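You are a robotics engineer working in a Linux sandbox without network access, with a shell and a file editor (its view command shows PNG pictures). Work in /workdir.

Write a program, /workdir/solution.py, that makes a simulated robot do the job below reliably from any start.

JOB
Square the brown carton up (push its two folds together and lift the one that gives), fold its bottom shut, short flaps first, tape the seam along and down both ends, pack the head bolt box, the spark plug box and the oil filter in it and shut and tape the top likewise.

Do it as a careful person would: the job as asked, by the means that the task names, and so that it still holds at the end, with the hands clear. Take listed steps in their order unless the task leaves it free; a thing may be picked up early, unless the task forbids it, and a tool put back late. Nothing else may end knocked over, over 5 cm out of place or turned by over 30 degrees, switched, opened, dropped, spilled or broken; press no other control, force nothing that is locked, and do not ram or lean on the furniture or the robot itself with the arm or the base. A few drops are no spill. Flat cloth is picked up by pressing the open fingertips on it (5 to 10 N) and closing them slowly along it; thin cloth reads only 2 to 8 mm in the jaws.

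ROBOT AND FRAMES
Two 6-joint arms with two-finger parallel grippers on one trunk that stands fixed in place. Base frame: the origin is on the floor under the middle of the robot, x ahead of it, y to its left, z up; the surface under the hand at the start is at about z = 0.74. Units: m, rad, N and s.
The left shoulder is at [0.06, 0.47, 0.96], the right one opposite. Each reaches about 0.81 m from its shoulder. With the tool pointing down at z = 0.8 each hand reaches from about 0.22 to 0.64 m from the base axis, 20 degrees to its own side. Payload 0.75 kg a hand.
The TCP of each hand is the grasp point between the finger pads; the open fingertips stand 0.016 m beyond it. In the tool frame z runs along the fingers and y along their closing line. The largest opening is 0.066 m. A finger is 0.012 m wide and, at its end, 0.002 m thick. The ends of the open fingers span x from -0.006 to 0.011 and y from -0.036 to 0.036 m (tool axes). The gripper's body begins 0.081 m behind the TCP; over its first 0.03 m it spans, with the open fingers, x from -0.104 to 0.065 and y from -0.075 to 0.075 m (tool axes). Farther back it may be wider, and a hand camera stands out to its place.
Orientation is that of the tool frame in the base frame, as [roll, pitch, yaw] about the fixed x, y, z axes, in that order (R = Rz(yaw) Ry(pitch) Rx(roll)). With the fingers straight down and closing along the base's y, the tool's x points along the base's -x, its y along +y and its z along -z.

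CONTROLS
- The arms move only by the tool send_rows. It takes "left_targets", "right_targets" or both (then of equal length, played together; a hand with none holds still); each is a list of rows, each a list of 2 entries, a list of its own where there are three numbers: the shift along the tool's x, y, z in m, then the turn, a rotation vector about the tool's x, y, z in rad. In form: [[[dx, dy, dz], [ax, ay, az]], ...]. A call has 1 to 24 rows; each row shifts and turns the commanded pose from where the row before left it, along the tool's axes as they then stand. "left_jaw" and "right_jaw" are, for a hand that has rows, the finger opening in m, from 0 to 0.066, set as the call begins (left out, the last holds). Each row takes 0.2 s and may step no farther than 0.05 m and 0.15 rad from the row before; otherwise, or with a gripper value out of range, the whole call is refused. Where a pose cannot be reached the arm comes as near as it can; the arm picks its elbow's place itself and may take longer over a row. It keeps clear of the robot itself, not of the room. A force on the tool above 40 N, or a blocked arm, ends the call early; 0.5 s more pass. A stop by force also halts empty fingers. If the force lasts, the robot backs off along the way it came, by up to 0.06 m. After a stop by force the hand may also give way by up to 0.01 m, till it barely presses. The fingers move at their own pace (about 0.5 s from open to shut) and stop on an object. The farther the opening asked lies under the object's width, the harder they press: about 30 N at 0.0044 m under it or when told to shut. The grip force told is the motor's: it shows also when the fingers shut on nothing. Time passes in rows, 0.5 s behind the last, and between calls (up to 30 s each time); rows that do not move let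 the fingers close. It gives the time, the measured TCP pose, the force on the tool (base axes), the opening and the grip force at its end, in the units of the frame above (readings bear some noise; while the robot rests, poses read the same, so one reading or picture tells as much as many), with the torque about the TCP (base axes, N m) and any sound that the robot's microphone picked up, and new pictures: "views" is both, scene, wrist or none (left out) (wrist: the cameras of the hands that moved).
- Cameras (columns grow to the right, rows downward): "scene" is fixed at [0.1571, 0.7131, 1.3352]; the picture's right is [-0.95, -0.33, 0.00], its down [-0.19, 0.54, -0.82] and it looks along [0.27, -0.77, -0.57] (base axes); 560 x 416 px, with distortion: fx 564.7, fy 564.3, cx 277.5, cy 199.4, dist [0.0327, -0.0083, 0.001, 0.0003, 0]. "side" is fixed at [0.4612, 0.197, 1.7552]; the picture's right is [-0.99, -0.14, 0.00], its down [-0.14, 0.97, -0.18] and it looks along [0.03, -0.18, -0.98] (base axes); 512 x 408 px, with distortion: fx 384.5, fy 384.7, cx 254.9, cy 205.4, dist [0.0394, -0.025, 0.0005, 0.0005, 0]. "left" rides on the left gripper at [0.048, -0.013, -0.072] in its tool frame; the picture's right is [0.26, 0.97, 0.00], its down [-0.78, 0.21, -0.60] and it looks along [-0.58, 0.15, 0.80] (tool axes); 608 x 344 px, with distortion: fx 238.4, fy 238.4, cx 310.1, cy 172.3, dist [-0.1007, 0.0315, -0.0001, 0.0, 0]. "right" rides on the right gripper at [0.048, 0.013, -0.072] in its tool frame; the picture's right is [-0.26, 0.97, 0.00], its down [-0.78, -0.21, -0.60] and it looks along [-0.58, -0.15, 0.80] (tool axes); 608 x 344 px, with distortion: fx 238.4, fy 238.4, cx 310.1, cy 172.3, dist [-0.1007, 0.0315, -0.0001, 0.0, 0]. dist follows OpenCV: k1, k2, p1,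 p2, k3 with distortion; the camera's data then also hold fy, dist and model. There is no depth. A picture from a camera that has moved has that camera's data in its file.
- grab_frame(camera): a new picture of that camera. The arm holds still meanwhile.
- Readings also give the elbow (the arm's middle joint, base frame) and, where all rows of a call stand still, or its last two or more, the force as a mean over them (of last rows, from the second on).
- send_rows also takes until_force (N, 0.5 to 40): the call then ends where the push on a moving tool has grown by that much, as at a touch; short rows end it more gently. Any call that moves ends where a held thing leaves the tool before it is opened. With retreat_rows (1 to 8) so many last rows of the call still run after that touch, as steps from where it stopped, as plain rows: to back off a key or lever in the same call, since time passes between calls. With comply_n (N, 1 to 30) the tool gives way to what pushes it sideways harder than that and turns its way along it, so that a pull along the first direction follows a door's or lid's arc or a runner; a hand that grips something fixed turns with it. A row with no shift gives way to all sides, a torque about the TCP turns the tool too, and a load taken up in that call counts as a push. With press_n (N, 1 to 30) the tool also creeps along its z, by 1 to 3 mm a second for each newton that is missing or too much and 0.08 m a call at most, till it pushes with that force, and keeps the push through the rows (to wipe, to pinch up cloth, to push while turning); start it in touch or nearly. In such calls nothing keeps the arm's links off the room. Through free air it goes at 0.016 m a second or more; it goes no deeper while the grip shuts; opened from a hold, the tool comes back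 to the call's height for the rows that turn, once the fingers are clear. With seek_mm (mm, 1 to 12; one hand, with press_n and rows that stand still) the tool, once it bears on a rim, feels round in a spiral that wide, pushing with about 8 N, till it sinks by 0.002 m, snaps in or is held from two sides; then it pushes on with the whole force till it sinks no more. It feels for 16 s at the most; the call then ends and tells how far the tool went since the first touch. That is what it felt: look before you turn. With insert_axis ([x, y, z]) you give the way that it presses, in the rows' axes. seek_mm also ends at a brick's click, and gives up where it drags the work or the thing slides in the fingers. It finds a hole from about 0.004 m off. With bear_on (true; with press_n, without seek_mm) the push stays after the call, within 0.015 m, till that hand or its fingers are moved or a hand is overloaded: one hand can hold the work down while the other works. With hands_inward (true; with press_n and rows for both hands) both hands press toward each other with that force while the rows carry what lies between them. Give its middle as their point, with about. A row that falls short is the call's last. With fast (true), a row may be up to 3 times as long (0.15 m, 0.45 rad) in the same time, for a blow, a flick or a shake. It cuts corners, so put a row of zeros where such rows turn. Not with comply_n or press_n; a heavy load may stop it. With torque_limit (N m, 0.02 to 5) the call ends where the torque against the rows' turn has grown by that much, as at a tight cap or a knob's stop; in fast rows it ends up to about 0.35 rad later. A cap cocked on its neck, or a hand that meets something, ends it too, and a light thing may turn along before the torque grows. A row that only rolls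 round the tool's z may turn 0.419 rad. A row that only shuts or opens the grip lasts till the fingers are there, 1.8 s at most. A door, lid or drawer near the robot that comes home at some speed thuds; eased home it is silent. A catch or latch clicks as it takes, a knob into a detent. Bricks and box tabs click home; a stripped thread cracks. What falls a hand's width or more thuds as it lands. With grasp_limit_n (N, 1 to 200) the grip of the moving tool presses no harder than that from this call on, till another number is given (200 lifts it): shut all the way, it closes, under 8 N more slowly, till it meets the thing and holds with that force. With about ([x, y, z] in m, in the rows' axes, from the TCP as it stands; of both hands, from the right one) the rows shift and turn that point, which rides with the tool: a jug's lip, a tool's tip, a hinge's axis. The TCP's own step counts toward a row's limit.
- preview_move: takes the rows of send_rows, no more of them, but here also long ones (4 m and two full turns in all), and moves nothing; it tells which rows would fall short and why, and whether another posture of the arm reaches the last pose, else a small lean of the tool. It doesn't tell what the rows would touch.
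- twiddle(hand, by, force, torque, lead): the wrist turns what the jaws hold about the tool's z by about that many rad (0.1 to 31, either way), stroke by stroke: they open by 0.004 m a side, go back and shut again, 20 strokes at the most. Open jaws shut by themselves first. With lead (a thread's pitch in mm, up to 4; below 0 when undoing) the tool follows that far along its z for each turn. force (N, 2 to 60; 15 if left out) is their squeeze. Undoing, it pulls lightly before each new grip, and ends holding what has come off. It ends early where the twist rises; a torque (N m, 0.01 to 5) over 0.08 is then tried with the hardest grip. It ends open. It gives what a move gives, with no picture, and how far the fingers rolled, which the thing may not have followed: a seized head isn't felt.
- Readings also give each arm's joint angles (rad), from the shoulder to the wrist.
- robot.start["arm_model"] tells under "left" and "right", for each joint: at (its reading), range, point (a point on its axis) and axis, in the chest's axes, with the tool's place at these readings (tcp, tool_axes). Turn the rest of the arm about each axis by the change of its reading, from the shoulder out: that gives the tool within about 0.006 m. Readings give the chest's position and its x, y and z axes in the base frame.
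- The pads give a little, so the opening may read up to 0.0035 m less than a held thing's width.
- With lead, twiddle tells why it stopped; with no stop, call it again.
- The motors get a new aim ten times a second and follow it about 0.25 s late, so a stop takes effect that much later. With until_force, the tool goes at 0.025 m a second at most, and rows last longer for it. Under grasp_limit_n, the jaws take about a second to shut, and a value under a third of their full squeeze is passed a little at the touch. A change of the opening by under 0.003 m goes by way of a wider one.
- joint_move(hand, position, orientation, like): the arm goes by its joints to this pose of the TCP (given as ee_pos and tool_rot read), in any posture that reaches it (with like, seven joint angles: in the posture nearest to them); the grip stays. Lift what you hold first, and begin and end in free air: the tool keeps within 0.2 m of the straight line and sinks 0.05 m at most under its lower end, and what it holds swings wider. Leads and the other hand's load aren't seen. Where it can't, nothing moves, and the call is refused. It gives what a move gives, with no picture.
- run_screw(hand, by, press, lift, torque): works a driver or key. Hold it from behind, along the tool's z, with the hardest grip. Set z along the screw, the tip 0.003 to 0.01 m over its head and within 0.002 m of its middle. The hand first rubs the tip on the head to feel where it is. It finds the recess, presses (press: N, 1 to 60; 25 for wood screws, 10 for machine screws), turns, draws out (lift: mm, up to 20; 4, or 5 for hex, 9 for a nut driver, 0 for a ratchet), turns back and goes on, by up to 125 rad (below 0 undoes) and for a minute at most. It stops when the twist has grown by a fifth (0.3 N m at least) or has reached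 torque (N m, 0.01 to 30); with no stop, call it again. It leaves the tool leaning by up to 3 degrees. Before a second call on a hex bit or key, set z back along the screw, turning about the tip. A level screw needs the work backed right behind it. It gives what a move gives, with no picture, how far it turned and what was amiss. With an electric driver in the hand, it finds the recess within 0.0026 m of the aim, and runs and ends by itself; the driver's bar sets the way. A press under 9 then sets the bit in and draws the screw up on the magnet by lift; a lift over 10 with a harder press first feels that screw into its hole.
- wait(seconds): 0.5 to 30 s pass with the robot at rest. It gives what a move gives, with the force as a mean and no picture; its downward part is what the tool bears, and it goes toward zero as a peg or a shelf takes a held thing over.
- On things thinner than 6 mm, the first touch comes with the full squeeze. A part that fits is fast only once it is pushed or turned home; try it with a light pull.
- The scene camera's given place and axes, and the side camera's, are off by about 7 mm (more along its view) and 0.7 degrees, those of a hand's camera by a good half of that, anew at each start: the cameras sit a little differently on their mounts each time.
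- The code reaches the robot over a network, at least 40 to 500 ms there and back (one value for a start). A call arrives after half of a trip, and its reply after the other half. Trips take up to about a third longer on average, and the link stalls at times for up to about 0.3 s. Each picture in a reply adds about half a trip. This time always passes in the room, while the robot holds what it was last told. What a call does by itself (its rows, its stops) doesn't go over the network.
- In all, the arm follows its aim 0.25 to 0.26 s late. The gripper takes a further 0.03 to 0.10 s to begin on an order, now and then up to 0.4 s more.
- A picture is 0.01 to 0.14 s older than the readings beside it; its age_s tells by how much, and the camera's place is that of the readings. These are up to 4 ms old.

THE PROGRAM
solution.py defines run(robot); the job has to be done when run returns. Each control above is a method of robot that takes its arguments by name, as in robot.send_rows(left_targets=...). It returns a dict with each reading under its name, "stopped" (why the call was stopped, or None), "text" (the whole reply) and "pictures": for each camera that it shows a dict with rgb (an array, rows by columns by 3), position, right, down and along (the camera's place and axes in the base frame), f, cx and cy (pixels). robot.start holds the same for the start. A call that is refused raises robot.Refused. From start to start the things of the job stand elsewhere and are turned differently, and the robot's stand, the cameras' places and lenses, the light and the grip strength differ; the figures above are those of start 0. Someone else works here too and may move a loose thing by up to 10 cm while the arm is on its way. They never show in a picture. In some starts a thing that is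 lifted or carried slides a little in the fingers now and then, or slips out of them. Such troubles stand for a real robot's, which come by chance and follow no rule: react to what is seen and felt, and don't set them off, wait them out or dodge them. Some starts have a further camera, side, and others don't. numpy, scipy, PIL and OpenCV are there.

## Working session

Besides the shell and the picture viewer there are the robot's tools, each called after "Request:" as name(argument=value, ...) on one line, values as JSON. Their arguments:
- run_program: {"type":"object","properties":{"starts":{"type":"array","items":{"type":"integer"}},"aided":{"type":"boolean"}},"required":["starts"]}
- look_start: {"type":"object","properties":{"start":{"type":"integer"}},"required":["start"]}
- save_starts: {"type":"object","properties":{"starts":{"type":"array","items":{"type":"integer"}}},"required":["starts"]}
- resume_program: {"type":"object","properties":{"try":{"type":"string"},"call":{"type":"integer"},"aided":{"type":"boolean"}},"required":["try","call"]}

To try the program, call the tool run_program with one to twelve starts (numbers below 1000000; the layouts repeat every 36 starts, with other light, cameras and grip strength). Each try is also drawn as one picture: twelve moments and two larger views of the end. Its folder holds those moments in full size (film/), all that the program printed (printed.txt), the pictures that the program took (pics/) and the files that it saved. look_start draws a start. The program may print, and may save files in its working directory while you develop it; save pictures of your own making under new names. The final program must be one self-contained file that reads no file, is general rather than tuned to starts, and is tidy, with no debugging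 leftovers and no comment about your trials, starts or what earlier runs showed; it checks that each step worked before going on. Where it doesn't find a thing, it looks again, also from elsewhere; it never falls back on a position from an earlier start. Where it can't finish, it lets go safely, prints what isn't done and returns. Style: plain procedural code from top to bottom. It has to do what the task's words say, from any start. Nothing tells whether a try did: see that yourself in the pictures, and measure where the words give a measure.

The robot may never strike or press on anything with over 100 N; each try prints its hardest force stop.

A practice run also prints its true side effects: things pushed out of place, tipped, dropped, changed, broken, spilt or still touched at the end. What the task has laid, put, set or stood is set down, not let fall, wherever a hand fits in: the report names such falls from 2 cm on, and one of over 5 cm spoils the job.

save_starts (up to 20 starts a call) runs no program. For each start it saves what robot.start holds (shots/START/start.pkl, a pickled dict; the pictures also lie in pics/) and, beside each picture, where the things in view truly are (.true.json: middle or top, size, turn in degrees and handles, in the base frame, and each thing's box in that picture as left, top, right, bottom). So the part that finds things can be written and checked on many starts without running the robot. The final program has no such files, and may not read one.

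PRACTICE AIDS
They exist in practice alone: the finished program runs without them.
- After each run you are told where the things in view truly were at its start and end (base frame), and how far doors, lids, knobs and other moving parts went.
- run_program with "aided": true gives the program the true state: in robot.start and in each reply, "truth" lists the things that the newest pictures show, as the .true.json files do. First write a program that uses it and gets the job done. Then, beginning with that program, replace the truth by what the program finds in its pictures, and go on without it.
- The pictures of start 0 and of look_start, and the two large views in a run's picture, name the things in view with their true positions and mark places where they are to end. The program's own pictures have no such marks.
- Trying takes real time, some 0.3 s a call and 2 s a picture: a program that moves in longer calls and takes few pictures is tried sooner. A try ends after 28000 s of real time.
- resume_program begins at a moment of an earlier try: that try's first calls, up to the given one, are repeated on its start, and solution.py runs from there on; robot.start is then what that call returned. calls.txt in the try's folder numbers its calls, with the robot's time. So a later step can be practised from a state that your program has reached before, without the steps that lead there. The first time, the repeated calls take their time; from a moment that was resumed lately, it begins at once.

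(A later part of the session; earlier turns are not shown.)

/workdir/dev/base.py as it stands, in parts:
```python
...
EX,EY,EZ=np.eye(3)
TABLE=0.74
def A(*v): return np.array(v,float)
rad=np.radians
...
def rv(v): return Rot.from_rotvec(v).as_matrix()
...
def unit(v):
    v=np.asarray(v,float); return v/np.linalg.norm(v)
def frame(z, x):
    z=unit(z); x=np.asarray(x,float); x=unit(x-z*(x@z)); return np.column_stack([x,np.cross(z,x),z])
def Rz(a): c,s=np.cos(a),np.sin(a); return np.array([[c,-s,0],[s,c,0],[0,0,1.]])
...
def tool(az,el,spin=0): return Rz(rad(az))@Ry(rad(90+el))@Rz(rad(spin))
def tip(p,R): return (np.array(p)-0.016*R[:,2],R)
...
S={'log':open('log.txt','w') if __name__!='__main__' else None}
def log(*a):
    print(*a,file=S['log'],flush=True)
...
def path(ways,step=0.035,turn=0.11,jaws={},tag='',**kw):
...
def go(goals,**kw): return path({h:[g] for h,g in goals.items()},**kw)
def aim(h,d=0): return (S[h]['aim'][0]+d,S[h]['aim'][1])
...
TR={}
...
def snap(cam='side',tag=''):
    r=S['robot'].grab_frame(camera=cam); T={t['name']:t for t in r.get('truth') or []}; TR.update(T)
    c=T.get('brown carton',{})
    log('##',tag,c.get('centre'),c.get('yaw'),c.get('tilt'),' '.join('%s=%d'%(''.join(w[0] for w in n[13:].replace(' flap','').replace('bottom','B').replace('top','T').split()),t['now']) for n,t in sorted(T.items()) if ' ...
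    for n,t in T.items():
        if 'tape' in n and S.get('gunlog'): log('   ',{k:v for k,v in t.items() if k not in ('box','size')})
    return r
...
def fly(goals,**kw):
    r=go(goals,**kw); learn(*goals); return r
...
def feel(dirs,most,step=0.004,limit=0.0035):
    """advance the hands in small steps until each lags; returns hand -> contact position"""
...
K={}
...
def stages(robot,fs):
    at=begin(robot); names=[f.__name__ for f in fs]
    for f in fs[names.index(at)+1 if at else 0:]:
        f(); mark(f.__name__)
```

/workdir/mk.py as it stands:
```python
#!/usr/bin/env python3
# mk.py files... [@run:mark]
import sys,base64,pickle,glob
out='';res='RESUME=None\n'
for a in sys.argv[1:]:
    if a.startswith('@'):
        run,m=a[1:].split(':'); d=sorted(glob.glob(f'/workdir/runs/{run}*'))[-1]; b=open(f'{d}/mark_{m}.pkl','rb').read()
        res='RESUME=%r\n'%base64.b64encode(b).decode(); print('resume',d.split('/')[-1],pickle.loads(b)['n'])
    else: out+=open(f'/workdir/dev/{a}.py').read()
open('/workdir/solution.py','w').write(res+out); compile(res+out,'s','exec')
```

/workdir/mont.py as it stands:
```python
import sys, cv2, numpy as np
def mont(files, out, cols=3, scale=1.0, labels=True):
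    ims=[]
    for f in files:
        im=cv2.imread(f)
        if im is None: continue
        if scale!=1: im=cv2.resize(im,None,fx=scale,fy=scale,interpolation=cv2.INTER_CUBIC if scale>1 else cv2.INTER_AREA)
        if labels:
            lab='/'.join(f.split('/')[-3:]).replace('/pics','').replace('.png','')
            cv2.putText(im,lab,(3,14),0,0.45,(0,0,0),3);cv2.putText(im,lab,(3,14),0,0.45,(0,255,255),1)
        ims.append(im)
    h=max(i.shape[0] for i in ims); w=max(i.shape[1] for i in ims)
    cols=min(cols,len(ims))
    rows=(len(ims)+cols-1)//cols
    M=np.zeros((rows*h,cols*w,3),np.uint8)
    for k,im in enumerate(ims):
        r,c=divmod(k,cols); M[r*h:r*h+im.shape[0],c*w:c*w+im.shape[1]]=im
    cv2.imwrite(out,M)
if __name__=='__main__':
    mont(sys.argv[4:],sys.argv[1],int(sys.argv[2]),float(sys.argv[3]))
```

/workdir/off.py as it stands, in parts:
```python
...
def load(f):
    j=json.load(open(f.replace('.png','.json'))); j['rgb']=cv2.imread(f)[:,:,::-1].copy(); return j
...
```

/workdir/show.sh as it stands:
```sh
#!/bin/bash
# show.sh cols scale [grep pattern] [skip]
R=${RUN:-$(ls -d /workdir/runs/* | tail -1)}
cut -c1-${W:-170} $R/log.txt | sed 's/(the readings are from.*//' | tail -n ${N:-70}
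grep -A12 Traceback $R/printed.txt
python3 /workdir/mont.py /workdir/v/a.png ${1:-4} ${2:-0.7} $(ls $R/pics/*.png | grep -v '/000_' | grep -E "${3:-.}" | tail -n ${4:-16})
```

View /workdir/start0/pics/000_scene.png

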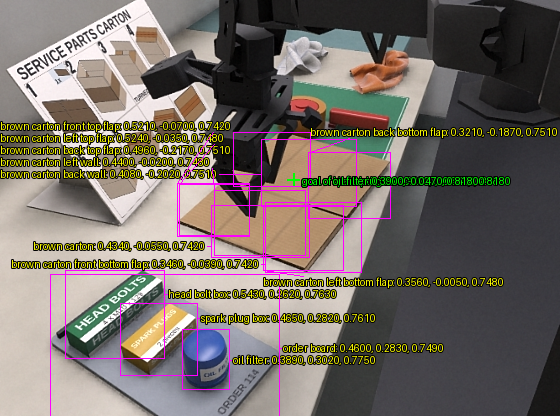

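View /workdir/start0/pics/000_side.png

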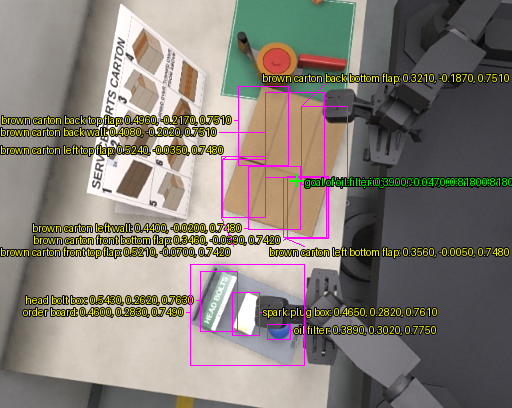

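```bash
cd /workdir && ls -la v | head -50; cat runs/011*/printed.txt | head -40; ls runs/011*; cat runs/022*/log.txt | cut -c1-150 | tail -40
```

```text
total 3620
drwxr-xr-x 2 agent agent    4096 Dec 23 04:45 .
drwxr-xr-x 8 agent agent    4096 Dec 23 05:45 ..
-rw-r--r-- 1 agent agent  473362 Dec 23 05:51 a.png
-rw-r--r-- 1 agent agent 3220894 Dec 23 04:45 b.png
calls.txt
film
film.png
log.txt
mark_opened.pkl
mark_overbent.pkl
pics
printed.txt
solution.py
tips [ 0.41576678 -0.30791219  0.74290605] [0.41941966 0.0948018  0.75442648]
 l t 12.9 at [0.416 0.09  0.763] err [ 1  2 -1] rot [-0.3 -0.1  0.5] F [-6  6  5] gap 0.0
 r t 12.9 at [ 0.417 -0.273  0.767] err [-1  2  0] rot [0.1 0.2 0.6] F [-9 -3  3] gap 0.0659
feel r t 13.8 at [ 0.418 -0.269  0.767] err [0 1 0] rot [0.  0.2 0.6] F [-8 -3  3] gap 0.0659
feel r t 14.7 at [ 0.418 -0.266  0.767] err [0 0 0] rot [-0.2  0.2  0.5] F [-8 -6  2] gap 0.0659
feel r t 15.5 at [ 0.418 -0.266  0.767] err [ 0 -3 -1] rot [-0.3  0.3  0.4] F [-7 -9  5] gap 0.0659
feel r t 16.4 at [ 0.419 -0.264  0.766] err [ 1 -6 -1] rot [-0.6  0.4  0.2] F [ -9 -11   6] gap 0.0659
##  [0.42, -0.032, 0.742] -90.0 0 bB=0 bT=0 bw=178 fB=0 fT=0 lB=0 lT=0 lw=2
tips [ 0.41871821 -0.28991201  0.73978734] [0.42144423 0.0805491  0.75106484]
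MARK placed 15
 r t 18.0 at [ 0.42  -0.263  0.786] err [ 2 -6  0] rot [-0.5 -0.2  0.3] F [-1 -8 -6] gap 0.0659
 l t 18.0 at [0.419 0.092 0.762] err [ 4  4 -1] rot [-0.2 -0.3  0.9] F [-5  9  6] gap 0.0
 r t 18.9 at [ 0.42  -0.262  0.784] err [ 2 -9 -1] rot [-0.7  0.   0.3] F [ -6 -14   3] gap 0.0659
 l t 18.9 at [0.42  0.093 0.762] err [ 5  5 -1] rot [-0.1 -0.3  1.1] F [-4  9  6] gap 0.0
##  [0.421, -0.03, 0.747] -90.0 3 bB=0 bT=0 bw=178 fB=0 fT=0 lB=0 lT=0 lw=2
 r t 19.9 at [ 0.42  -0.261  0.782] err [  2 -12  -3] rot [-0.9  0.2  0.3] F [ -8 -17   4] gap 0.0659
 l t 19.9 at [0.421 0.094 0.762] err [ 6  6 -1] rot [ 0.  -0.3  1.2] F [-4 11  7] gap 0.0
##  [0.422, -0.029, 0.746] -91.0 2 bB=0 bT=0 bw=178 fB=0 fT=0 lB=0 lT=0 lw=2
 r t 21.0 at [ 0.421 -0.259  0.781] err [  3 -15  -4] rot [-1.1  0.2  0.1] F [ -8 -20   4] gap 0.0662
 l t 21.0 at [0.423 0.095 0.762] err [ 7  7 -1] rot [ 0.  -0.4  1.5] F [-4 13  8] gap 0.0
##  [0.423, -0.028, 0.746] -91.0 2 bB=0 bT=0 bw=178 fB=0 fT=0 lB=0 lT=0 lw=2
 r t 22.1 at [ 0.421 -0.258  0.78 ] err [  3 -18  -5] rot [-1.2  0.3 -0.1] F [-10 -21   4] gap 0.0662
 l t 22.1 at [0.424 0.096 0.762] err [ 9  8 -1] rot [-0.  -0.4  1.6] F [-5 14 10] gap 0.0
##  [0.424, -0.027, 0.746] -91.0 2 bB=0 bT=0 bw=178 fB=0 fT=0 lB=0 lT=0 lw=2
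 r t 23.1 at [ 0.423 -0.257  0.779] err [  5 -20  -6] rot [-1.5  0.2 -0.2] F [ -9 -24   4] gap 0.0662
 l t 23.1 at [0.425 0.097 0.762] err [10  9 -1] rot [ 0.  -0.4  1.8] F [-4 16  9] gap 0.0
##  [0.426, -0.026, 0.746] -91.0 2 bB=0 bT=0 bw=178 fB=0 fT=0 lB=0 lT=0 lw=2
 r t 24.2 at [ 0.424 -0.256  0.779] err [  6 -23  -6] rot [-1.7  0.3 -0.2] F [ -9 -25   3] gap 0.0662
 l t 24.2 at [0.426 0.098 0.762] err [11 10 -1] rot [ 0.1 -0.4  1.9] F [-3 18 10] gap 0.0
##  [0.427, -0.025, 0.746] -91.0 2 bB=0 bT=0 bw=178 fB=0 fT=0 lB=0 lT=0 lw=2
 r t 25.3 at [ 0.425 -0.254  0.778] err [  7 -26  -7] rot [-1.8  0.3 -0.4] F [ -9 -27   3] gap 0.0662
 l t 25.3 at [0.428 0.1   0.762] err [13 12 -1] rot [ 0.1 -0.5  2.2] F [-3 19 12] gap 0.0
##  [0.428, -0.023, 0.745] -91.0 2 bB=0 bT=0 bw=178 fB=0 fT=0 lB=0 lT=0 lw=2
 r t 26.4 at [ 0.426 -0.253  0.778] err [  8 -28  -7] rot [-2.   0.2 -0.5] F [-10 -31   3] gap 0.0662
 l t 26.4 at [0.429 0.101 0.762] err [14 13 -1] rot [ 0.1 -0.5  2.4] F [-3 20 11] gap 0.0
##  [0.429, -0.022, 0.745] -91.0 2 bB=0 bT=0 bw=178 fB=0 fT=0 lB=0 lT=0 lw=2
 r t 27.4 at [ 0.426 -0.252  0.777] err [  8 -32  -8] rot [-2.2  0.3 -0.8] F [-10 -33   3] gap 0.0662
 l t 27.4 at [0.429 0.102 0.762] err [14 14 -1] rot [ 0.2 -0.5  2.5] F [-3 21 12] gap 0.0
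##  [0.43, -0.021, 0.745] -91.0 2 bB=0 bT=0 bw=178 fB=0 fT=0 lB=0 lT=0 lw=2
MARK opened 34
```

```bash
cd /workdir
cat > dev/e6.py <<'E'
def opened(): pass
def here():
    c=TR['brown carton']; yaw=K['yaw']=c['yaw']; K['o']=A(*c['centre'][:2],TABLE); return carton()
def carton():
    o,yaw=K['o'],K['yaw']; u=Rz(rad(yaw))[:,0]; v=Rz(rad(yaw))[:,1]
    return u,v,(lambda a,b,z: o+a*u+b*v+z*EZ)
def overbent():
    u,v,P=here(); RL=tool(K['yaw'],50)
    go({'left':aim('left',-0.04*u)},step=0.02)
    fly({'left':tip(P(-0.17,0,0.19),RL)},jaws={'left':0.066})
    fly({'left':tip(P(0.03,0,0.185),RL)}); snap('side','above')
    top=0.158+0.006*np.cos(rad(50))
    hit=feel({'left':-EZ},0.04,limit=0.003); log(hit); snap('side','pressed')
    go({'right':aim('right',0.05*u+0.04*EZ)},step=0.02)
    p=aim('left')[0]
    arc=lambda a: (p+0.15*(u*np.cos(rad(a))+EZ*(np.sin(rad(a))-1)),RL)
    last=90
    for a in (110,135):
        path({'left':[arc(b) for b in np.arange(last+5,a+1,5)]},step=0.015); snap('side',a); last=a
    path({'left':[arc(b) for b in np.arange(130,94,-5)]},step=0.015); snap('side',95)
    go({'left':aim('left',0.03*EZ)},step=0.01); snap('scene','released')
    S['robot'].wait(seconds=5); snap('side','5s')
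def run(robot): stages(robot,[opened,overbent])
E
python3 mk.py base e6 @011:opened
```

```text
resume 011_start24 19
```

Request:
resume_program(try="011_start24", call=19, aided=true)

```text
start 24: the program crashed; ended at 25 s after 2 calls; force stops 0; side effects: none; picture: runs/023_start24/film.png
truly, at the start (base frame, m): brown carton middle [0.418, -0.036, 0.742], turned -90.0 degrees; head bolt box middle [0.532, 0.33, 0.763], turned -78.0 degrees; brown carton inside top [0.373, -0.036, 0.818], turned -90.0 degrees; spark plug box middle [0.454, 0.313, 0.761], turned -78.0 degrees; oil filter middle [0.376, 0.297, 0.775], turned -78.0 degrees; order board middle [0.449, 0.312, 0.749], turned -78.0 degrees; brown carton left bottom flap middle [0.333, -0.001, 0.748], turned to 0.0 degrees (shut 90.0, open 0.0); brown carton front bottom flap middle [0.329, -0.036, 0.742], turned to 0.0 degrees (shut 90.0, open 0.0); brown carton left wall middle [0.418, -0.001, 0.748], turned to 2.0 degrees (shut 90.0, open 0.0); brown carton back bottom flap middle [0.329, -0.186, 0.751], turned to 0.0 degrees (shut 90.0, open 0.0); brown carton back wall middle [0.418, -0.186, 0.751], turned to 178.0 degrees (shut 90.0, open 0.0); brown carton left top flap middle [0.503, -0.001, 0.748], turned to 0.0 degrees (shut 90.0, open 0.0); brown carton front top flap middle [0.507, -0.036, 0.742], turned to 0.0 degrees (shut 90.0, open 0.0); brown carton back top flap middle [0.507, -0.186, 0.751], turned to 0.0 degrees (shut 90.0, open 0.0); red tape gun middle [0.448, -0.42, 0.769], turned 0.0 degrees
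truly, at the end (base frame, m): brown carton middle [0.421, -0.151, 0.742], turned -90.0 degrees; head bolt box middle [0.532, 0.33, 0.763], turned -78.0 degrees; spark plug box middle [0.454, 0.313, 0.761], turned -78.0 degrees; oil filter middle [0.376, 0.297, 0.775], turned -78.0 degrees; brown carton right wall middle [0.421, -0.262, 0.819], turned to 91.0 degrees (shut 90.0, open 0.0); brown carton right top flap middle [0.506, -0.262, 0.819], turned to -0.0 degrees (shut 90.0, open 0.0); brown carton back wall middle [0.421, -0.149, 0.895], turned to 89.0 degrees (shut 90.0, open 0.0); brown carton right bottom flap middle [0.336, -0.262, 0.819], turned to -0.0 degrees (shut 90.0, open 0.0); brown carton left wall middle [0.421, -0.038, 0.819], turned to 91.0 degrees (shut 90.0, open 0.0); brown carton back top flap middle [0.51, -0.148, 0.895], turned to 0.0 degrees (shut 90.0, open 0.0); brown carton back bottom flap middle [0.332, -0.149, 0.895], turned to 0.0 degrees (shut 90.0, open 0.0); brown carton left bottom flap middle [0.336, -0.038, 0.819], turned to 0.0 degrees (shut 90.0, open 0.0); brown carton left top flap middle [0.506, -0.038, 0.819], turned to 0.0 degrees (shut 90.0, open 0.0); red tape gun middle [0.448, -0.42, 0.769], turned 0.0 degrees; brown carton front top flap middle [0.51, -0.151, 0.742], turned to 0.0 degrees (shut 90.0, open 0.0); brown carton front bottom flap middle [0.332, -0.151, 0.742], turned to 0.1 degrees (shut 90.0, open 0.0)
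truly, parts that move: brown carton left bottom flap turns from 90 (shut) to 0 (open) degrees: 0 at the start, 0 to 0 on the way, 0 at the end; brown carton front bottom flap turns from 90 (shut) to 0 (open) degrees: 0 at the start, 0 to 0.1 on the way, 0.1 at the end; brown carton left wall turns from 90 (shut) to 0 (open) degrees: 2 at the start, 2 to 92.3 on the way, 91 at the end; brown carton back bottom flap turns from 90 (shut) to 0 (open) degrees: 0 at the start, 0 to 0 on the way, 0 at the end; brown carton back wall turns from 90 (shut) to 0 (open) degrees: 178 at the start, 87.7 to 178 on the way, 89 at the end; brown carton left top flap turns from 90 (shut) to 0 (open) degrees: 0 at the start, 0 to 0 on the way, 0 at the end; brown carton front top flap turns from 90 (shut) to 0 (open) degrees: 0 at the start, 0 to 0 on the way, 0 at the end; brown carton back top flap turns from 90 (shut) to 0 (open) degrees: 0 at the start, 0 to 0 on the way, 0 at the end
Traceback (most recent call last):
  File "solution.py", line 186, in run
    def run(robot): stages(robot,[opened,overbent])
                    ~~~~~~^^^^^^^^^^^^^^^^^^^^^^^^^
  File "solution.py", line 163, in stages
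    f(); mark(f.__name__)
    ~^^
  File "solution.py", line 174, in overbent
    fly({'left':tip(P(0.03,0,0.185),RL)}); snap('side','above')
    ~~~^^^^^^^^^^^^^^^^^^^^^^^^^^^^^^^^^^
  File "solution.py", line 126, in fly
    r=go(goals,**kw); learn(*goals); return r
  File "solution.py", line 104, in go
    def go(goals,**kw): return path({h:[g] for h,g in goals.items()},**kw)
                               ~~~~^^^^^^^^^^^^^^^^^^^^^^^^^^^^^^^^^^^^^^^
  File "solution.py", line 81, in path
    if q is None: log('UNREACHABLE',h,np.round(P[h][i][0],3)); raise RuntimeError('reach')
                                                               ^^^^^^^^^^^^^^^^^^^^^^^^^^^
RuntimeError: reach
```

```bash
cd /workdir && ./show.sh 4 0.7
```

```text
 l t 22.6 at [0.418 0.01  0.765] err [3 2 2] rot [ 0.1 -0.   0.1] F [ 6 -8 -8] gap 0.0
 l t 24.6 at [0.421 0.028 0.942] err [0 3 0] rot [-0.5  0.4 -0.1] F [-3  0 -6] gap 0.0659
UNREACHABLE left [ 0.421 -0.141  0.938]
Traceback (most recent call last):
  File "solution.py", line 186, in run
    def run(robot): stages(robot,[opened,overbent])
                    ~~~~~~^^^^^^^^^^^^^^^^^^^^^^^^^
  File "solution.py", line 163, in stages
    f(); mark(f.__name__)
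    ~^^
  File "solution.py", line 174, in overbent
    fly({'left':tip(P(0.03,0,0.185),RL)}); snap('side','above')
```

```bash
cd /workdir && cat off.py && cat > lay.py <<'E'
import json,glob,numpy as np,cv2
def things(n):
    T={}
    for f in glob.glob(f'shots/{n}/pics/*.true.json'):
        for t in json.load(open(f))['things']: T[t['name']]=t
    return T
W,H=300,150
img=np.full((H*9,W*4,3),255,np.uint8)
for n in range(36):
    T=things(n); ox,oy=(n%4)*W,(n//4)*H
    px=lambda p:(int(ox+W/2-(p[1]+0.08)*240),int(oy+H-(p[0]-0.12)*240))
    def rect(c,yaw,a0,a1,b,col):
        a=np.radians(yaw); u=np.array([np.cos(a),np.sin(a)]); v=np.array([-u[1],u[0]])
        cv2.polylines(img,[np.array([px(np.array(c[:2])+s*u+t*v) for s,t in((a0,-b),(a1,-b),(a1,b),(a0,b))])],True,col,1)
    for k,col in(('order board',(100,100,100)),('head bolt box',(0,150,0)),('spark plug box',(0,200,255)),('oil filter',(255,0,0)),('red tape gun',(0,0,255))):
        if k in T: t=T[k]; rect(t['centre'],t['yaw'],-t['size'][0]/2,t['size'][0]/2,t['size'][1]/2,col)
    if 'brown carton' in T: t=T['brown carton']; rect(t['centre'],t['yaw'],-.11,.26,.125,(0,80,160))
    cv2.circle(img,px((0.4,-0.1)),2,(0,0,0),-1); cv2.line(img,px((0.25,0.5)),px((0.25,-0.7)),(200,200,200))
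    cv2.putText(img,str(n),(ox+4,oy+14),0,0.45,(0,0,0)); cv2.rectangle(img,(ox,oy),(ox+W,oy+H),(0,0,0))
cv2.imwrite('v/a.png',img)
E
python3 lay.py
```

```text
import sys,json,glob,pickle
import numpy as np
np.set_printoptions(suppress=True,precision=3,linewidth=200)
RESUME=None
exec(open('/workdir/dev/base.py').read().replace("open('log.txt','w')","None")); exec(open('/workdir/dev/vis0.py').read())
def load(f):
    j=json.load(open(f.replace('.png','.json'))); j['rgb']=cv2.imread(f)[:,:,::-1].copy(); return j
def things(n):
    T={}
    for f in glob.glob(f'/workdir/shots/{n}/pics/*.true.json'):
        for t in json.load(open(f))['things']: T[t['name']]=t
    return T
```

View /workdir/v/a.png

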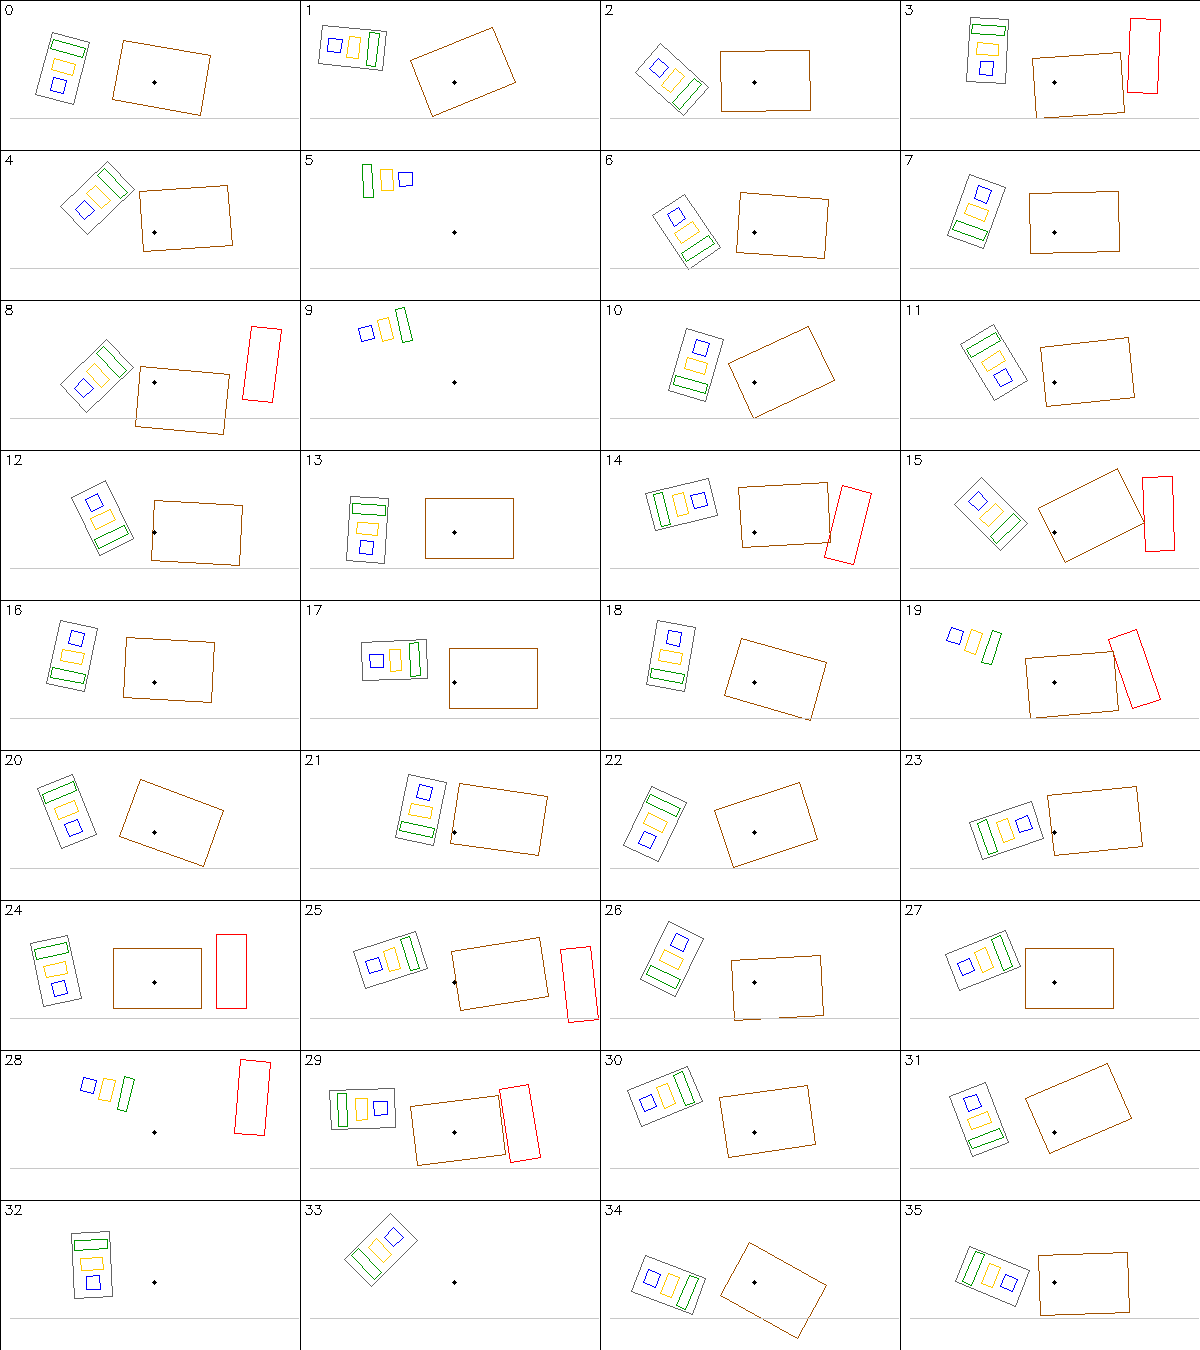

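```bash
cd /workdir && cat > dev/e6.py <<'E'
def opened(): pass
def finger(p,R,s): return (np.array(p)-0.016*R[:,2]-s*0.033*R[:,1],R)
def tipof(ps,s): return ps[0]+0.016*ps[1][:,2]+s*0.033*ps[1][:,1]
def here():
    c=TR['brown carton']; yaw=K['yaw']=c['yaw']; K['o']=A(*c['centre'][:2],TABLE); return carton()
def carton():
    o,yaw=K['o'],K['yaw']; u=Rz(rad(yaw))[:,0]; v=Rz(rad(yaw))[:,1]
    return u,v,(lambda a,b,z: o+a*u+b*v+z*EZ)
def overbent():
    u,v,P=here(); p,R=aim('right')
    circ=lambda a: 0.15*(u*np.cos(rad(a))+EZ*np.sin(rad(a)))
    path({'right':[(p-circ(90)+circ(a)+0.004*u,R) for a in range(80,15,-10)]},step=0.03); snap('side','back')
    RR=tool(K['yaw']+180,70,90); C=lambda a: P(0.11,0,0.004)+circ(a)
    fly({'right':aim('right',0.04*u+0.06*EZ)})
    fly({'right':finger(C(30)+0.03*u+0.04*EZ,RR,-1)},jaws={'right':0.066})
    fly({'right':finger(C(30)+0.02*u-0.012*EZ,RR,-1)}); snap('side','regrip'); u,v,P=here()
    path({'right':[finger(C(a)-0.012*EZ,RR,-1) for a in range(30,86,5)]},step=0.015); snap('side',85)
    R=tool(K['yaw']+180,78,90); p=C(85)+0.002*u; p[2]=TABLE+0.155-0.066*np.cos(rad(78))
    go({'right':finger(p,R,-1)},step=0.005,turn=0.04); snap('side','pressed')
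    go({'left':aim('left',-0.03*u)},step=0.02)
    go({'left':aim('left',-0.12*u-0.04*v+0.15*EZ)})
    q=tipof(aim('right'),1); last=85
    arc=lambda a: finger(q+circ(a)-circ(85),tool(K['yaw']+180,min(88,78+(a-85)/3),90),1)
    for a in (110,135):
        path({'right':[arc(b) for b in np.arange(last+5,a+1,5)]},step=0.015); snap('side',a); last=a
    path({'right':[arc(b) for b in np.arange(130,94,-5)]},step=0.015); snap('side',95)
    go({'right':aim('right',0.03*EZ)},step=0.01); snap('scene','released')
    S['robot'].wait(seconds=5); snap('side','5s')
def run(robot): stages(robot,[opened,overbent])
E
python3 mk.py base e6 @011:opened
```

```text
resume 011_start24 19
```

Request:
resume_program(try="011_start24", call=19, aided=true)

```text
start 24: the program ran to its end; ended at 52 s after 22 calls; force stops 0; side effects: none; picture: runs/024_start24/film.png
truly, at the start (base frame, m): brown carton middle [0.418, -0.036, 0.742], turned -90.0 degrees; head bolt box middle [0.532, 0.33, 0.763], turned -78.0 degrees; brown carton inside top [0.373, -0.036, 0.818], turned -90.0 degrees; spark plug box middle [0.454, 0.313, 0.761], turned -78.0 degrees; oil filter middle [0.376, 0.297, 0.775], turned -78.0 degrees; order board middle [0.449, 0.312, 0.749], turned -78.0 degrees; brown carton left bottom flap middle [0.333, -0.001, 0.748], turned to 0.0 degrees (shut 90.0, open 0.0); brown carton front bottom flap middle [0.329, -0.036, 0.742], turned to 0.0 degrees (shut 90.0, open 0.0); brown carton left wall middle [0.418, -0.001, 0.748], turned to 2.0 degrees (shut 90.0, open 0.0); brown carton back bottom flap middle [0.329, -0.186, 0.751], turned to 0.0 degrees (shut 90.0, open 0.0); brown carton back wall middle [0.418, -0.186, 0.751],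 turned to 178.0 degrees (shut 90.0, open 0.0); brown carton left top flap middle [0.503, -0.001, 0.748], turned to 0.0 degrees (shut 90.0, open 0.0); brown carton front top flap middle [0.507, -0.036, 0.742], turned to 0.0 degrees (shut 90.0, open 0.0); brown carton back top flap middle [0.507, -0.186, 0.751], turned to 0.0 degrees (shut 90.0, open 0.0); red tape gun middle [0.448, -0.42, 0.769], turned 0.0 degrees
truly, at the end (base frame, m): brown carton middle [0.421, -0.085, 0.742], turned -88.0 degrees; head bolt box middle [0.532, 0.33, 0.763], turned -78.0 degrees; brown carton inside top [0.376, -0.086, 0.818], turned -88.0 degrees; spark plug box middle [0.454, 0.313, 0.761], turned -78.0 degrees; oil filter middle [0.376, 0.297, 0.775], turned -78.0 degrees; brown carton back wall middle [0.424, -0.209, 0.829], turned to 146.0 degrees (shut 90.0, open 0.0); brown carton back top flap middle [0.513, -0.206, 0.829], turned to 0.0 degrees (shut 90.0, open 0.0); brown carton back bottom flap middle [0.336, -0.211, 0.829], turned to 0.0 degrees (shut 90.0, open 0.0); brown carton right bottom flap middle [0.341, -0.26, 0.784], turned to -0.0 degrees (shut 90.0, open 0.0); brown carton left bottom flap middle [0.335, -0.038, 0.787], turned to 0.0 degrees (shut 90.0, open 0.0); brown carton left wall middle [0.419, -0.036, 0.787], turned to 34.0 degrees (shut 90.0, open 0.0); brown carton left top flap middle [0.504, -0.033, 0.787], turned to 0.0 degrees (shut 90.0, open 0.0); brown carton front top flap middle [0.51, -0.082, 0.742], turned to 0.1 degrees (shut 90.0, open 0.0); brown carton front bottom flap middle [0.332, -0.087, 0.742], turned to 0.1 degrees (shut 90.0, open 0.0); red tape gun middle [0.448, -0.429, 0.769], turned 0.0 degrees; order board middle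 [0.449, 0.312, 0.749], turned -78.0 degrees
truly, parts that move: brown carton left bottom flap turns from 90 (shut) to 0 (open) degrees: 0 at the start, 0 to 0 on the way, 0 at the end; brown carton front bottom flap turns from 90 (shut) to 0 (open) degrees: 0 at the start, 0 to 0.1 on the way, 0.1 at the end; brown carton left wall turns from 90 (shut) to 0 (open) degrees: 2 at the start, 2 to 92.3 on the way, 34 at the end; brown carton back bottom flap turns from 90 (shut) to 0 (open) degrees: 0 at the start, 0 to 0 on the way, 0 at the end; brown carton back wall turns from 90 (shut) to 0 (open) degrees: 178 at the start, 87.7 to 178 on the way, 146 at the end; brown carton left top flap turns from 90 (shut) to 0 (open) degrees: 0 at the start, 0 to 0 on the way, 0 at the end; brown carton front top flap turns from 90 (shut) to 0 (open) degrees: 0 at the start, 0 to 0.1 on the way, 0.1 at the end; brown carton back top flap turns from 90 (shut) to 0 (open) degrees: 0 at the start, 0 to 0 on the way, 0 at the end
```

```bash
cd /workdir && ./show.sh 4 0.6
```

```text
 r t 23.8 at [ 0.416 -0.41   0.796] err [ 0  3 -1] rot [ 0.1 -0.3  0.4] F [-4  2  3] gap 0.0
## back [0.422, -0.152, 0.742] -89.0 0 bB=0 bw=151 fB=0 fT=0 lB=0 lT=0 lw=28 rB=0 rT=0 rw=28
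 r t 25.3 at [ 0.416 -0.454  0.856] err [-1 -1 -2] rot [ 0.2 -0.6  0.3] F [-2  2 -6] gap 0.0
 r t 28.8 at [ 0.422 -0.399  0.887] err [1 1 1] rot [-0.3 -0.2 -0.2] F [-10   0   0] gap 0.0659
 r t 29.9 at [ 0.422 -0.388  0.834] err [1 1 1] rot [ 0.2 -0.  -0.1] F [3 0 5] gap 0.0659
## regrip [0.422, -0.154, 0.742] -89.0 0 bB=0 bT=0 bw=151 fB=0 lB=0 lT=0 lw=28 rB=0 rT=0 rw=28
 r t 33.6 at [ 0.426 -0.256  0.907] err [ 1 -4  0] rot [-0.9 -0.6 -0.1] F [-8 -6 -1] gap 0.0659
## 85 [0.423, -0.158, 0.742] -89.0 0 bB=0 bT=0 bw=94 fB=0 fT=0 lB=0 lT=0 lw=85 rB=0 rT=0 rw=85
 r t 35.2 at [ 0.426 -0.254  0.905] err [ 2 -4  1] rot [-0.4 -0.7 -0.8] F [-9 -7  0] gap 0.0659
## pressed [0.423, -0.158, 0.742] -89.0 0 bB=0 bT=0 bw=94 fB=0 fT=0 lB=0 lT=0 lw=85 rB=0 rT=0 rw=85
 l t 36.5 at [0.418 0.001 0.763] err [ 3  3 -1] rot [ 0.  -0.2  0.6] F [ 7 -8 -7] gap 0.0
 l t 38.4 at [0.373 0.118 0.916] err [0 1 3] rot [-0.7 -0.2  0.3] F [ 7 -8 -4] gap 0.0
 r t 40.0 at [ 0.424 -0.187  0.902] err [ 2 -3  1] rot [-0.4 -1.1 -0.2] F [-9 -8 -2] gap 0.0659
## 110 [0.421, -0.085, 0.742] -88.0 0 bB=0 bT=0 bw=146 fB=0 fT=0 lB=0 lT=0 lw=34 rB=0 rT=0 rw=34
 r t 41.9 at [ 0.423 -0.132  0.868] err [ 2 -3  2] rot [-0.7 -1.1 -0.5] F [-7 -8  1] gap 0.0659
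## 135 [0.421, -0.085, 0.742] -88.0 0 bB=0 bT=0 bw=146 fB=0 fT=0 lB=0 lT=0 lw=34 rB=0 rT=0 rw=34
 r t 44.4 at [ 0.426 -0.225  0.909] err [ 3 -1  3] rot [-0.5 -0.9 -0.4] F [10  8 -1] gap 0.0659
## 95 [0.421, -0.085, 0.742] -88.0 0 bB=0 bT=0 bw=146 fB=0 fT=0 lB=0 lT=0 lw=34 rB=0 rT=0 rw=34
 r t 45.8 at [ 0.425 -0.226  0.937] err [ 2 -3  1] rot [-0.3 -1.  -0.6] F [-1 -1 -6] gap 0.0659
## released [0.421, -0.085, 0.742] -88.0 0 bB=0 bT=0 bw=146 fB=0 fT=0 lB=0 lT=0 lw=34 rB=0 rT=0 rw=34
## 5s [0.421, -0.085, 0.742] -88.0 0 bB=0 bT=0 bw=146 fB=0 fT=0 lB=0 lT=0 lw=34 rB=0 rT=0 rw=34
MARK overbent 41
```

```bash
cd /workdir && python3 - <<'E'
s=open('dev/e6.py').read()
s=s.replace("go({'right':finger(p,R,-1)},step=0.005,turn=0.04); snap","go({'right':finger(p,R,-1)},step=0.005,turn=0.04); feel({'right':-EZ},0.024,step=0.003,limit=0.003); snap")
s=s.replace("for a in range(80,15,-10)","for a in range(80,25,-10)")
open('dev/e6.py','w').write(s)
E
python3 mk.py base e6 @011:opened
```

```text
resume 011_start24 19
```

Request:
resume_program(try="011_start24", call=19, aided=true)

```text
start 24: the program ran to its end; ended at 53 s after 24 calls; force stops 0; side effects: none; picture: runs/025_start24/film.png
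truly, at the start (base frame, m): brown carton middle [0.418, -0.036, 0.742], turned -90.0 degrees; head bolt box middle [0.532, 0.33, 0.763], turned -78.0 degrees; brown carton inside top [0.373, -0.036, 0.818], turned -90.0 degrees; spark plug box middle [0.454, 0.313, 0.761], turned -78.0 degrees; oil filter middle [0.376, 0.297, 0.775], turned -78.0 degrees; order board middle [0.449, 0.312, 0.749], turned -78.0 degrees; brown carton left bottom flap middle [0.333, -0.001, 0.748], turned to 0.0 degrees (shut 90.0, open 0.0); brown carton front bottom flap middle [0.329, -0.036, 0.742], turned to 0.0 degrees (shut 90.0, open 0.0); brown carton left wall middle [0.418, -0.001, 0.748], turned to 2.0 degrees (shut 90.0, open 0.0); brown carton back bottom flap middle [0.329, -0.186, 0.751], turned to 0.0 degrees (shut 90.0, open 0.0); brown carton back wall middle [0.418, -0.186, 0.751], turned to 178.0 degrees (shut 90.0, open 0.0); brown carton left top flap middle [0.503, -0.001, 0.748], turned to 0.0 degrees (shut 90.0, open 0.0); brown carton front top flap middle [0.507, -0.036, 0.742], turned to 0.0 degrees (shut 90.0, open 0.0); brown carton back top flap middle [0.507, -0.186, 0.751], turned to 0.0 degrees (shut 90.0, open 0.0); red tape gun middle [0.448, -0.42, 0.769], turned 0.0 degrees
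truly, at the end (base frame, m): brown carton middle [0.425, -0.156, 0.742], turned -89.0 degrees; head bolt box middle [0.532, 0.33, 0.763], turned -78.0 degrees; spark plug box middle [0.454, 0.313, 0.761], turned -78.0 degrees; oil filter middle [0.376, 0.297, 0.775], turned -78.0 degrees; brown carton back wall middle [0.426, -0.193, 0.891], turned to 104.2 degrees (shut 90.0, open 0.0); brown carton back top flap middle [0.515, -0.192, 0.891], turned to 0.0 degrees (shut 90.0, open 0.0); brown carton back bottom flap middle [0.337, -0.194, 0.891], turned to 0.0 degrees (shut 90.0, open 0.0); brown carton right wall middle [0.427, -0.286, 0.816], turned to 75.8 degrees (shut 90.0, open 0.0); brown carton right top flap middle [0.512, -0.285, 0.816], turned to 0.2 degrees (shut 90.0, open 0.0); brown carton right bottom flap middle [0.342, -0.287, 0.816], turned to -0.0 degrees (shut 90.0, open 0.0); brown carton left wall middle [0.424, -0.063, 0.817], turned to 75.8 degrees (shut 90.0, open 0.0); brown carton left bottom flap middle [0.339, -0.064, 0.817], turned to 0.0 degrees (shut 90.0, open 0.0); brown carton left top flap middle [0.509, -0.062, 0.817], turned to 0.0 degrees (shut 90.0, open 0.0); brown carton front top flap middle [0.514, -0.155, 0.742], turned to 0.1 degrees (shut 90.0, open 0.0); brown carton front bottom flap middle [0.336, -0.157, 0.742], turned to 0.1 degrees (shut 90.0, open 0.0); red tape gun middle [0.448, -0.425, 0.769], turned 0.0 degrees
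truly, parts that move: brown carton left bottom flap turns from 90 (shut) to 0 (open) degrees: 0 at the start, 0 to 0 on the way, 0 at the end; brown carton front bottom flap turns from 90 (shut) to 0 (open) degrees: 0 at the start, 0 to 0.1 on the way, 0.1 at the end; brown carton left wall turns from 90 (shut) to 0 (open) degrees: 2 at the start, 2 to 135 on the way, 75.8 at the end; brown carton back bottom flap turns from 90 (shut) to 0 (open) degrees: 0 at the start, 0 to 0 on the way, 0 at the end; brown carton back wall turns from 90 (shut) to 0 (open) degrees: 178 at the start, 45 to 178 on the way, 104.2 at the end; brown carton left top flap turns from 90 (shut) to 0 (open) degrees: 0 at the start, 0 to 0 on the way, 0 at the end; brown carton front top flap turns from 90 (shut) to 0 (open) degrees: 0 at the start, 0 to 0.1 on the way, 0.1 at the end; brown carton back top flap turns from 90 (shut) to 0 (open) degrees: 0 at the start, 0 to 0 on the way, 0 at the end
```

```bash
cd /workdir && N=22 ./show.sh 4 0.6
```

```text
 r t 25.1 at [ 0.416 -0.444  0.879] err [-1 -2 -3] rot [ 0.1 -0.3  0.4] F [-1  2 -8] gap 0.0
 r t 28.5 at [ 0.423 -0.398  0.887] err [2 1 2] rot [-0.2 -0.5 -0.3] F [-10   0  -2] gap 0.0659
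 r t 29.6 at [ 0.422 -0.388  0.834] err [1 2 1] rot [ 0.  -0.  -0.1] F [ 3 -1  5] gap 0.0659
## regrip [0.421, -0.153, 0.742] -90.0 0 bB=0 bT=0 bw=151 fB=0 lB=0 lT=0 lw=28 rB=0 rT=0 rw=28
 r t 33.2 at [ 0.423 -0.255  0.908] err [ 2 -5  0] rot [-0.7 -0.5 -0. ] F [-9 -6 -1] gap 0.0659
## 85 [0.423, -0.157, 0.742] -89.0 0 bB=0 bT=0 bw=94 fB=0 fT=0 lB=0 lT=0 lw=85 rB=0 rT=0 rw=85
 r t 34.9 at [ 0.423 -0.253  0.905] err [ 2 -4  1] rot [-0.5 -0.7 -0.1] F [-9 -7 -1] gap 0.0659
feel r t 35.7 at [ 0.423 -0.251  0.904] err [ 2 -2  3] rot [ 0.1 -0.9 -0.1] F [ 5  2 13] gap 0.0659
feel r t 36.6 at [ 0.424 -0.25   0.904] err [ 3 -1  6] rot [ 0.5 -1.2 -0.2] F [ 5  0 17] gap 0.0659
## pressed [0.423, -0.157, 0.742] -89.0 0 bB=0 bT=0 bw=93 fB=0 fT=0 lB=0 lT=0 lw=86 rB=0 rT=0 rw=86
 l t 37.8 at [0.418 0.001 0.764] err [2 3 1] rot [ 0.  -0.3  0.6] F [ 7 -8 -8] gap 0.0
 l t 39.7 at [0.376 0.119 0.917] err [1 1 4] rot [-0.6 -0.2  0.3] F [ 7 -6 -4] gap 0.0
 r t 41.3 at [ 0.424 -0.184  0.9  ] err [3 0 5] rot [ 0.3 -1.2 -0.4] F [-8 -6  4] gap 0.0659
## 110 [0.424, -0.153, 0.742] -89.0 0 bB=0 bT=0 bw=69 fB=0 fT=0 lB=0 lT=0 lw=110 rB=0 rT=0 rw=110
 r t 43.2 at [ 0.424 -0.129  0.865] err [ 3 -1  5] rot [-0.1 -1.1 -0.1] F [-8 -8  4] gap 0.0659
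## 135 [0.426, -0.153, 0.742] -89.0 0 bB=0 bT=0 bw=45 fB=0 fT=0 lB=0 lT=0 lw=135 rB=0 rT=0 rw=135
 r t 45.7 at [ 0.425 -0.224  0.906] err [ 4 -2  6] rot [-0.1 -1.1 -0.4] F [10  8  1] gap 0.0659
## 95 [0.426, -0.157, 0.742] -89.0 0 bB=0 bT=0 bw=84 fB=0 fT=0 lB=0 lT=0 lw=96 rB=0 rT=0 rw=96
 r t 47.1 at [ 0.423 -0.226  0.932] err [ 2 -4  2] rot [-0.1 -0.7 -0.7] F [-1 -2 -7] gap 0.0659
## released [0.425, -0.156, 0.742] -89.0 0 bB=0 bT=0 bw=102 fB=0 fT=0 lB=0 lT=0 lw=77 rB=0 rT=0 rw=77
## 5s [0.425, -0.156, 0.742] -89.0 0 bB=0 bT=0 bw=104 fB=0 fT=0 lB=0 lT=0 lw=75 rB=0 rT=0 rw=75
MARK overbent 43
```

```bash
cd /workdir
python3 - <<'E'
s=open('dev/e6.py').read()
s=s.replace("for a in (110,135):","for a in (150,):").replace("np.arange(130,94,-5)","np.arange(145,94,-5)")
s=s.replace("""def run(robot): stages(robot,[opened,overbent])""","""def walls(c,B,half,tau,d):
    u=B[:,0]; d=B@d; t=rad(tau); out={}
    for h,s in (('left',1),('right',-1)):
        R=frame(s*u*np.cos(t)-d*np.sin(t),-d); out[h]=(c-s*half*u-R@A(-0.006,0,0.016),R)
    return out
def track(steps,**kw): return path({h:[s[h] for s in steps] for h in steps[0]},**kw)
def stood():
    u,v,P=here(); B=np.column_stack([u,v,EZ]); c=P(0,0,0.085); d=unit(A(0,-1,1))
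    fly({'right':aim('right',0.10*u+0.03*EZ)})
    fly(walls(c+0.10*EZ,B,0.15,45,d),jaws={'left':0.066,'right':0.066})
    fly(walls(c,B,0.135,45,d)); snap('side','near')
    go(walls(c,B,0.118,45,d),step=0.008); go(walls(c,B,0.108,45,d),step=0.004); snap('side','held')
    c2=P(0,0,0.17)
    track([walls(c2,B,0.108,45,d)],step=0.02); snap('side','lifted')
    track([walls(c2,rv(-u*rad(a))@B,0.108,45-25*a/90,d) for a in range(10,91,10)],step=0.02); snap('scene','turned')
    B=rv(-u*rad(90))@B; c3=P(0,0,0.1265)
    track([walls(c3,B,0.108,20,d)],step=0.008); snap('scene','down')
    go(walls(c3,B,0.14,20,d),step=0.006); snap('side','free')
    log({k:(t['centre'],t.get('pivot')) for k,t in TR.items() if 'wall' in k or k=='brown carton'})
def run(robot): stages(robot,[opened,overbent,stood])""")
open('dev/e6.py','w').write(s)
E
python3 mk.py base e6 @011:opened
```

```text
resume 011_start24 19
```

Request:
resume_program(try="011_start24", call=19, aided=true)

```text
start 24: the program ran to its end; ended at 72 s after 37 calls; force stops 0; side effects: none; picture: runs/026_start24/film.png
truly, at the start (base frame, m): brown carton middle [0.418, -0.036, 0.742], turned -90.0 degrees; head bolt box middle [0.532, 0.33, 0.763], turned -78.0 degrees; brown carton inside top [0.373, -0.036, 0.818], turned -90.0 degrees; spark plug box middle [0.454, 0.313, 0.761], turned -78.0 degrees; oil filter middle [0.376, 0.297, 0.775], turned -78.0 degrees; order board middle [0.449, 0.312, 0.749], turned -78.0 degrees; brown carton left bottom flap middle [0.333, -0.001, 0.748], turned to 0.0 degrees (shut 90.0, open 0.0); brown carton front bottom flap middle [0.329, -0.036, 0.742], turned to 0.0 degrees (shut 90.0, open 0.0); brown carton left wall middle [0.418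, -0.001, 0.748], turned to 2.0 degrees (shut 90.0, open 0.0); brown carton back bottom flap middle [0.329, -0.186, 0.751], turned to 0.0 degrees (shut 90.0, open 0.0); brown carton back wall middle [0.418, -0.186, 0.751], turned to 178.0 degrees (shut 90.0, open 0.0); brown carton left top flap middle [0.503, -0.001, 0.748], turned to 0.0 degrees (shut 90.0, open 0.0); brown carton front top flap middle [0.507, -0.036, 0.742], turned to 0.0 degrees (shut 90.0, open 0.0); brown carton back top flap middle [0.507, -0.186, 0.751], turned to 0.0 degrees (shut 90.0, open 0.0); red tape gun middle [0.448, -0.42, 0.769], turned 0.0 degrees
truly, at the end (base frame, m): brown carton middle [0.439, -0.153, 0.742], turned -88.0 degrees; head bolt box middle [0.532, 0.33, 0.763], turned -78.0 degrees; spark plug box middle [0.454, 0.313, 0.761], turned -78.0 degrees; oil filter middle [0.376, 0.297, 0.775], turned -78.0 degrees; brown carton right wall middle [0.443, -0.277, 0.817], turned to 80.8 degrees (shut 90.0, open 0.0); brown carton left wall middle [0.435, -0.054, 0.818], turned to 80.8 degrees (shut 90.0, open 0.0); brown carton right bottom flap middle [0.358, -0.28, 0.817], turned to -0.0 degrees (shut 90.0, open 0.0); brown carton left bottom flap middle [0.35, -0.057, 0.818], turned to 0.0 degrees (shut 90.0, open 0.0); brown carton right top flap middle [0.528, -0.274, 0.817], turned to 0.2 degrees (shut 90.0, open 0.0); brown carton left top flap middle [0.52, -0.051, 0.818], turned to -0.2 degrees (shut 90.0, open 0.0); brown carton back wall middle [0.44, -0.177, 0.894], turned to 99.2 degrees (shut 90.0, open 0.0); brown carton back bottom flap middle [0.351, -0.18, 0.894], turned to 0.0 degrees (shut 90.0, open 0.0); red tape gun middle [0.448, -0.425, 0.769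], turned 0.0 degrees; brown carton back top flap middle [0.528, -0.174, 0.894], turned to 0.0 degrees (shut 90.0, open 0.0); brown carton front bottom flap middle [0.35, -0.156, 0.742], turned to 0.1 degrees (shut 90.0, open 0.0); brown carton front top flap middle [0.528, -0.151, 0.743], turned to 1.2 degrees (shut 90.0, open 0.0)
truly, parts that move: brown carton left bottom flap turns from 90 (shut) to 0 (open) degrees: 0 at the start, 0 to 0 on the way, 0 at the end; brown carton front bottom flap turns from 90 (shut) to 0 (open) degrees: 0 at the start, 0 to 0.1 on the way, 0.1 at the end; brown carton left wall turns from 90 (shut) to 0 (open) degrees: 2 at the start, 2 to 135.1 on the way, 80.8 at the end; brown carton back bottom flap turns from 90 (shut) to 0 (open) degrees: 0 at the start, 0 to 0 on the way, 0 at the end; brown carton back wall turns from 90 (shut) to 0 (open) degrees: 178 at the start, 45 to 178 on the way, 99.2 at the end; brown carton left top flap turns from 90 (shut) to 0 (open) degrees: 0 at the start, -0.2 to 0 on the way, -0.2 at the end; brown carton front top flap turns from 90 (shut) to 0 (open) degrees: 0 at the start, 0 to 5.8 on the way, 1.2 at the end; brown carton back top flap turns from 90 (shut) to 0 (open) degrees: 0 at the start, 0 to 0 on the way, 0 at the end
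```

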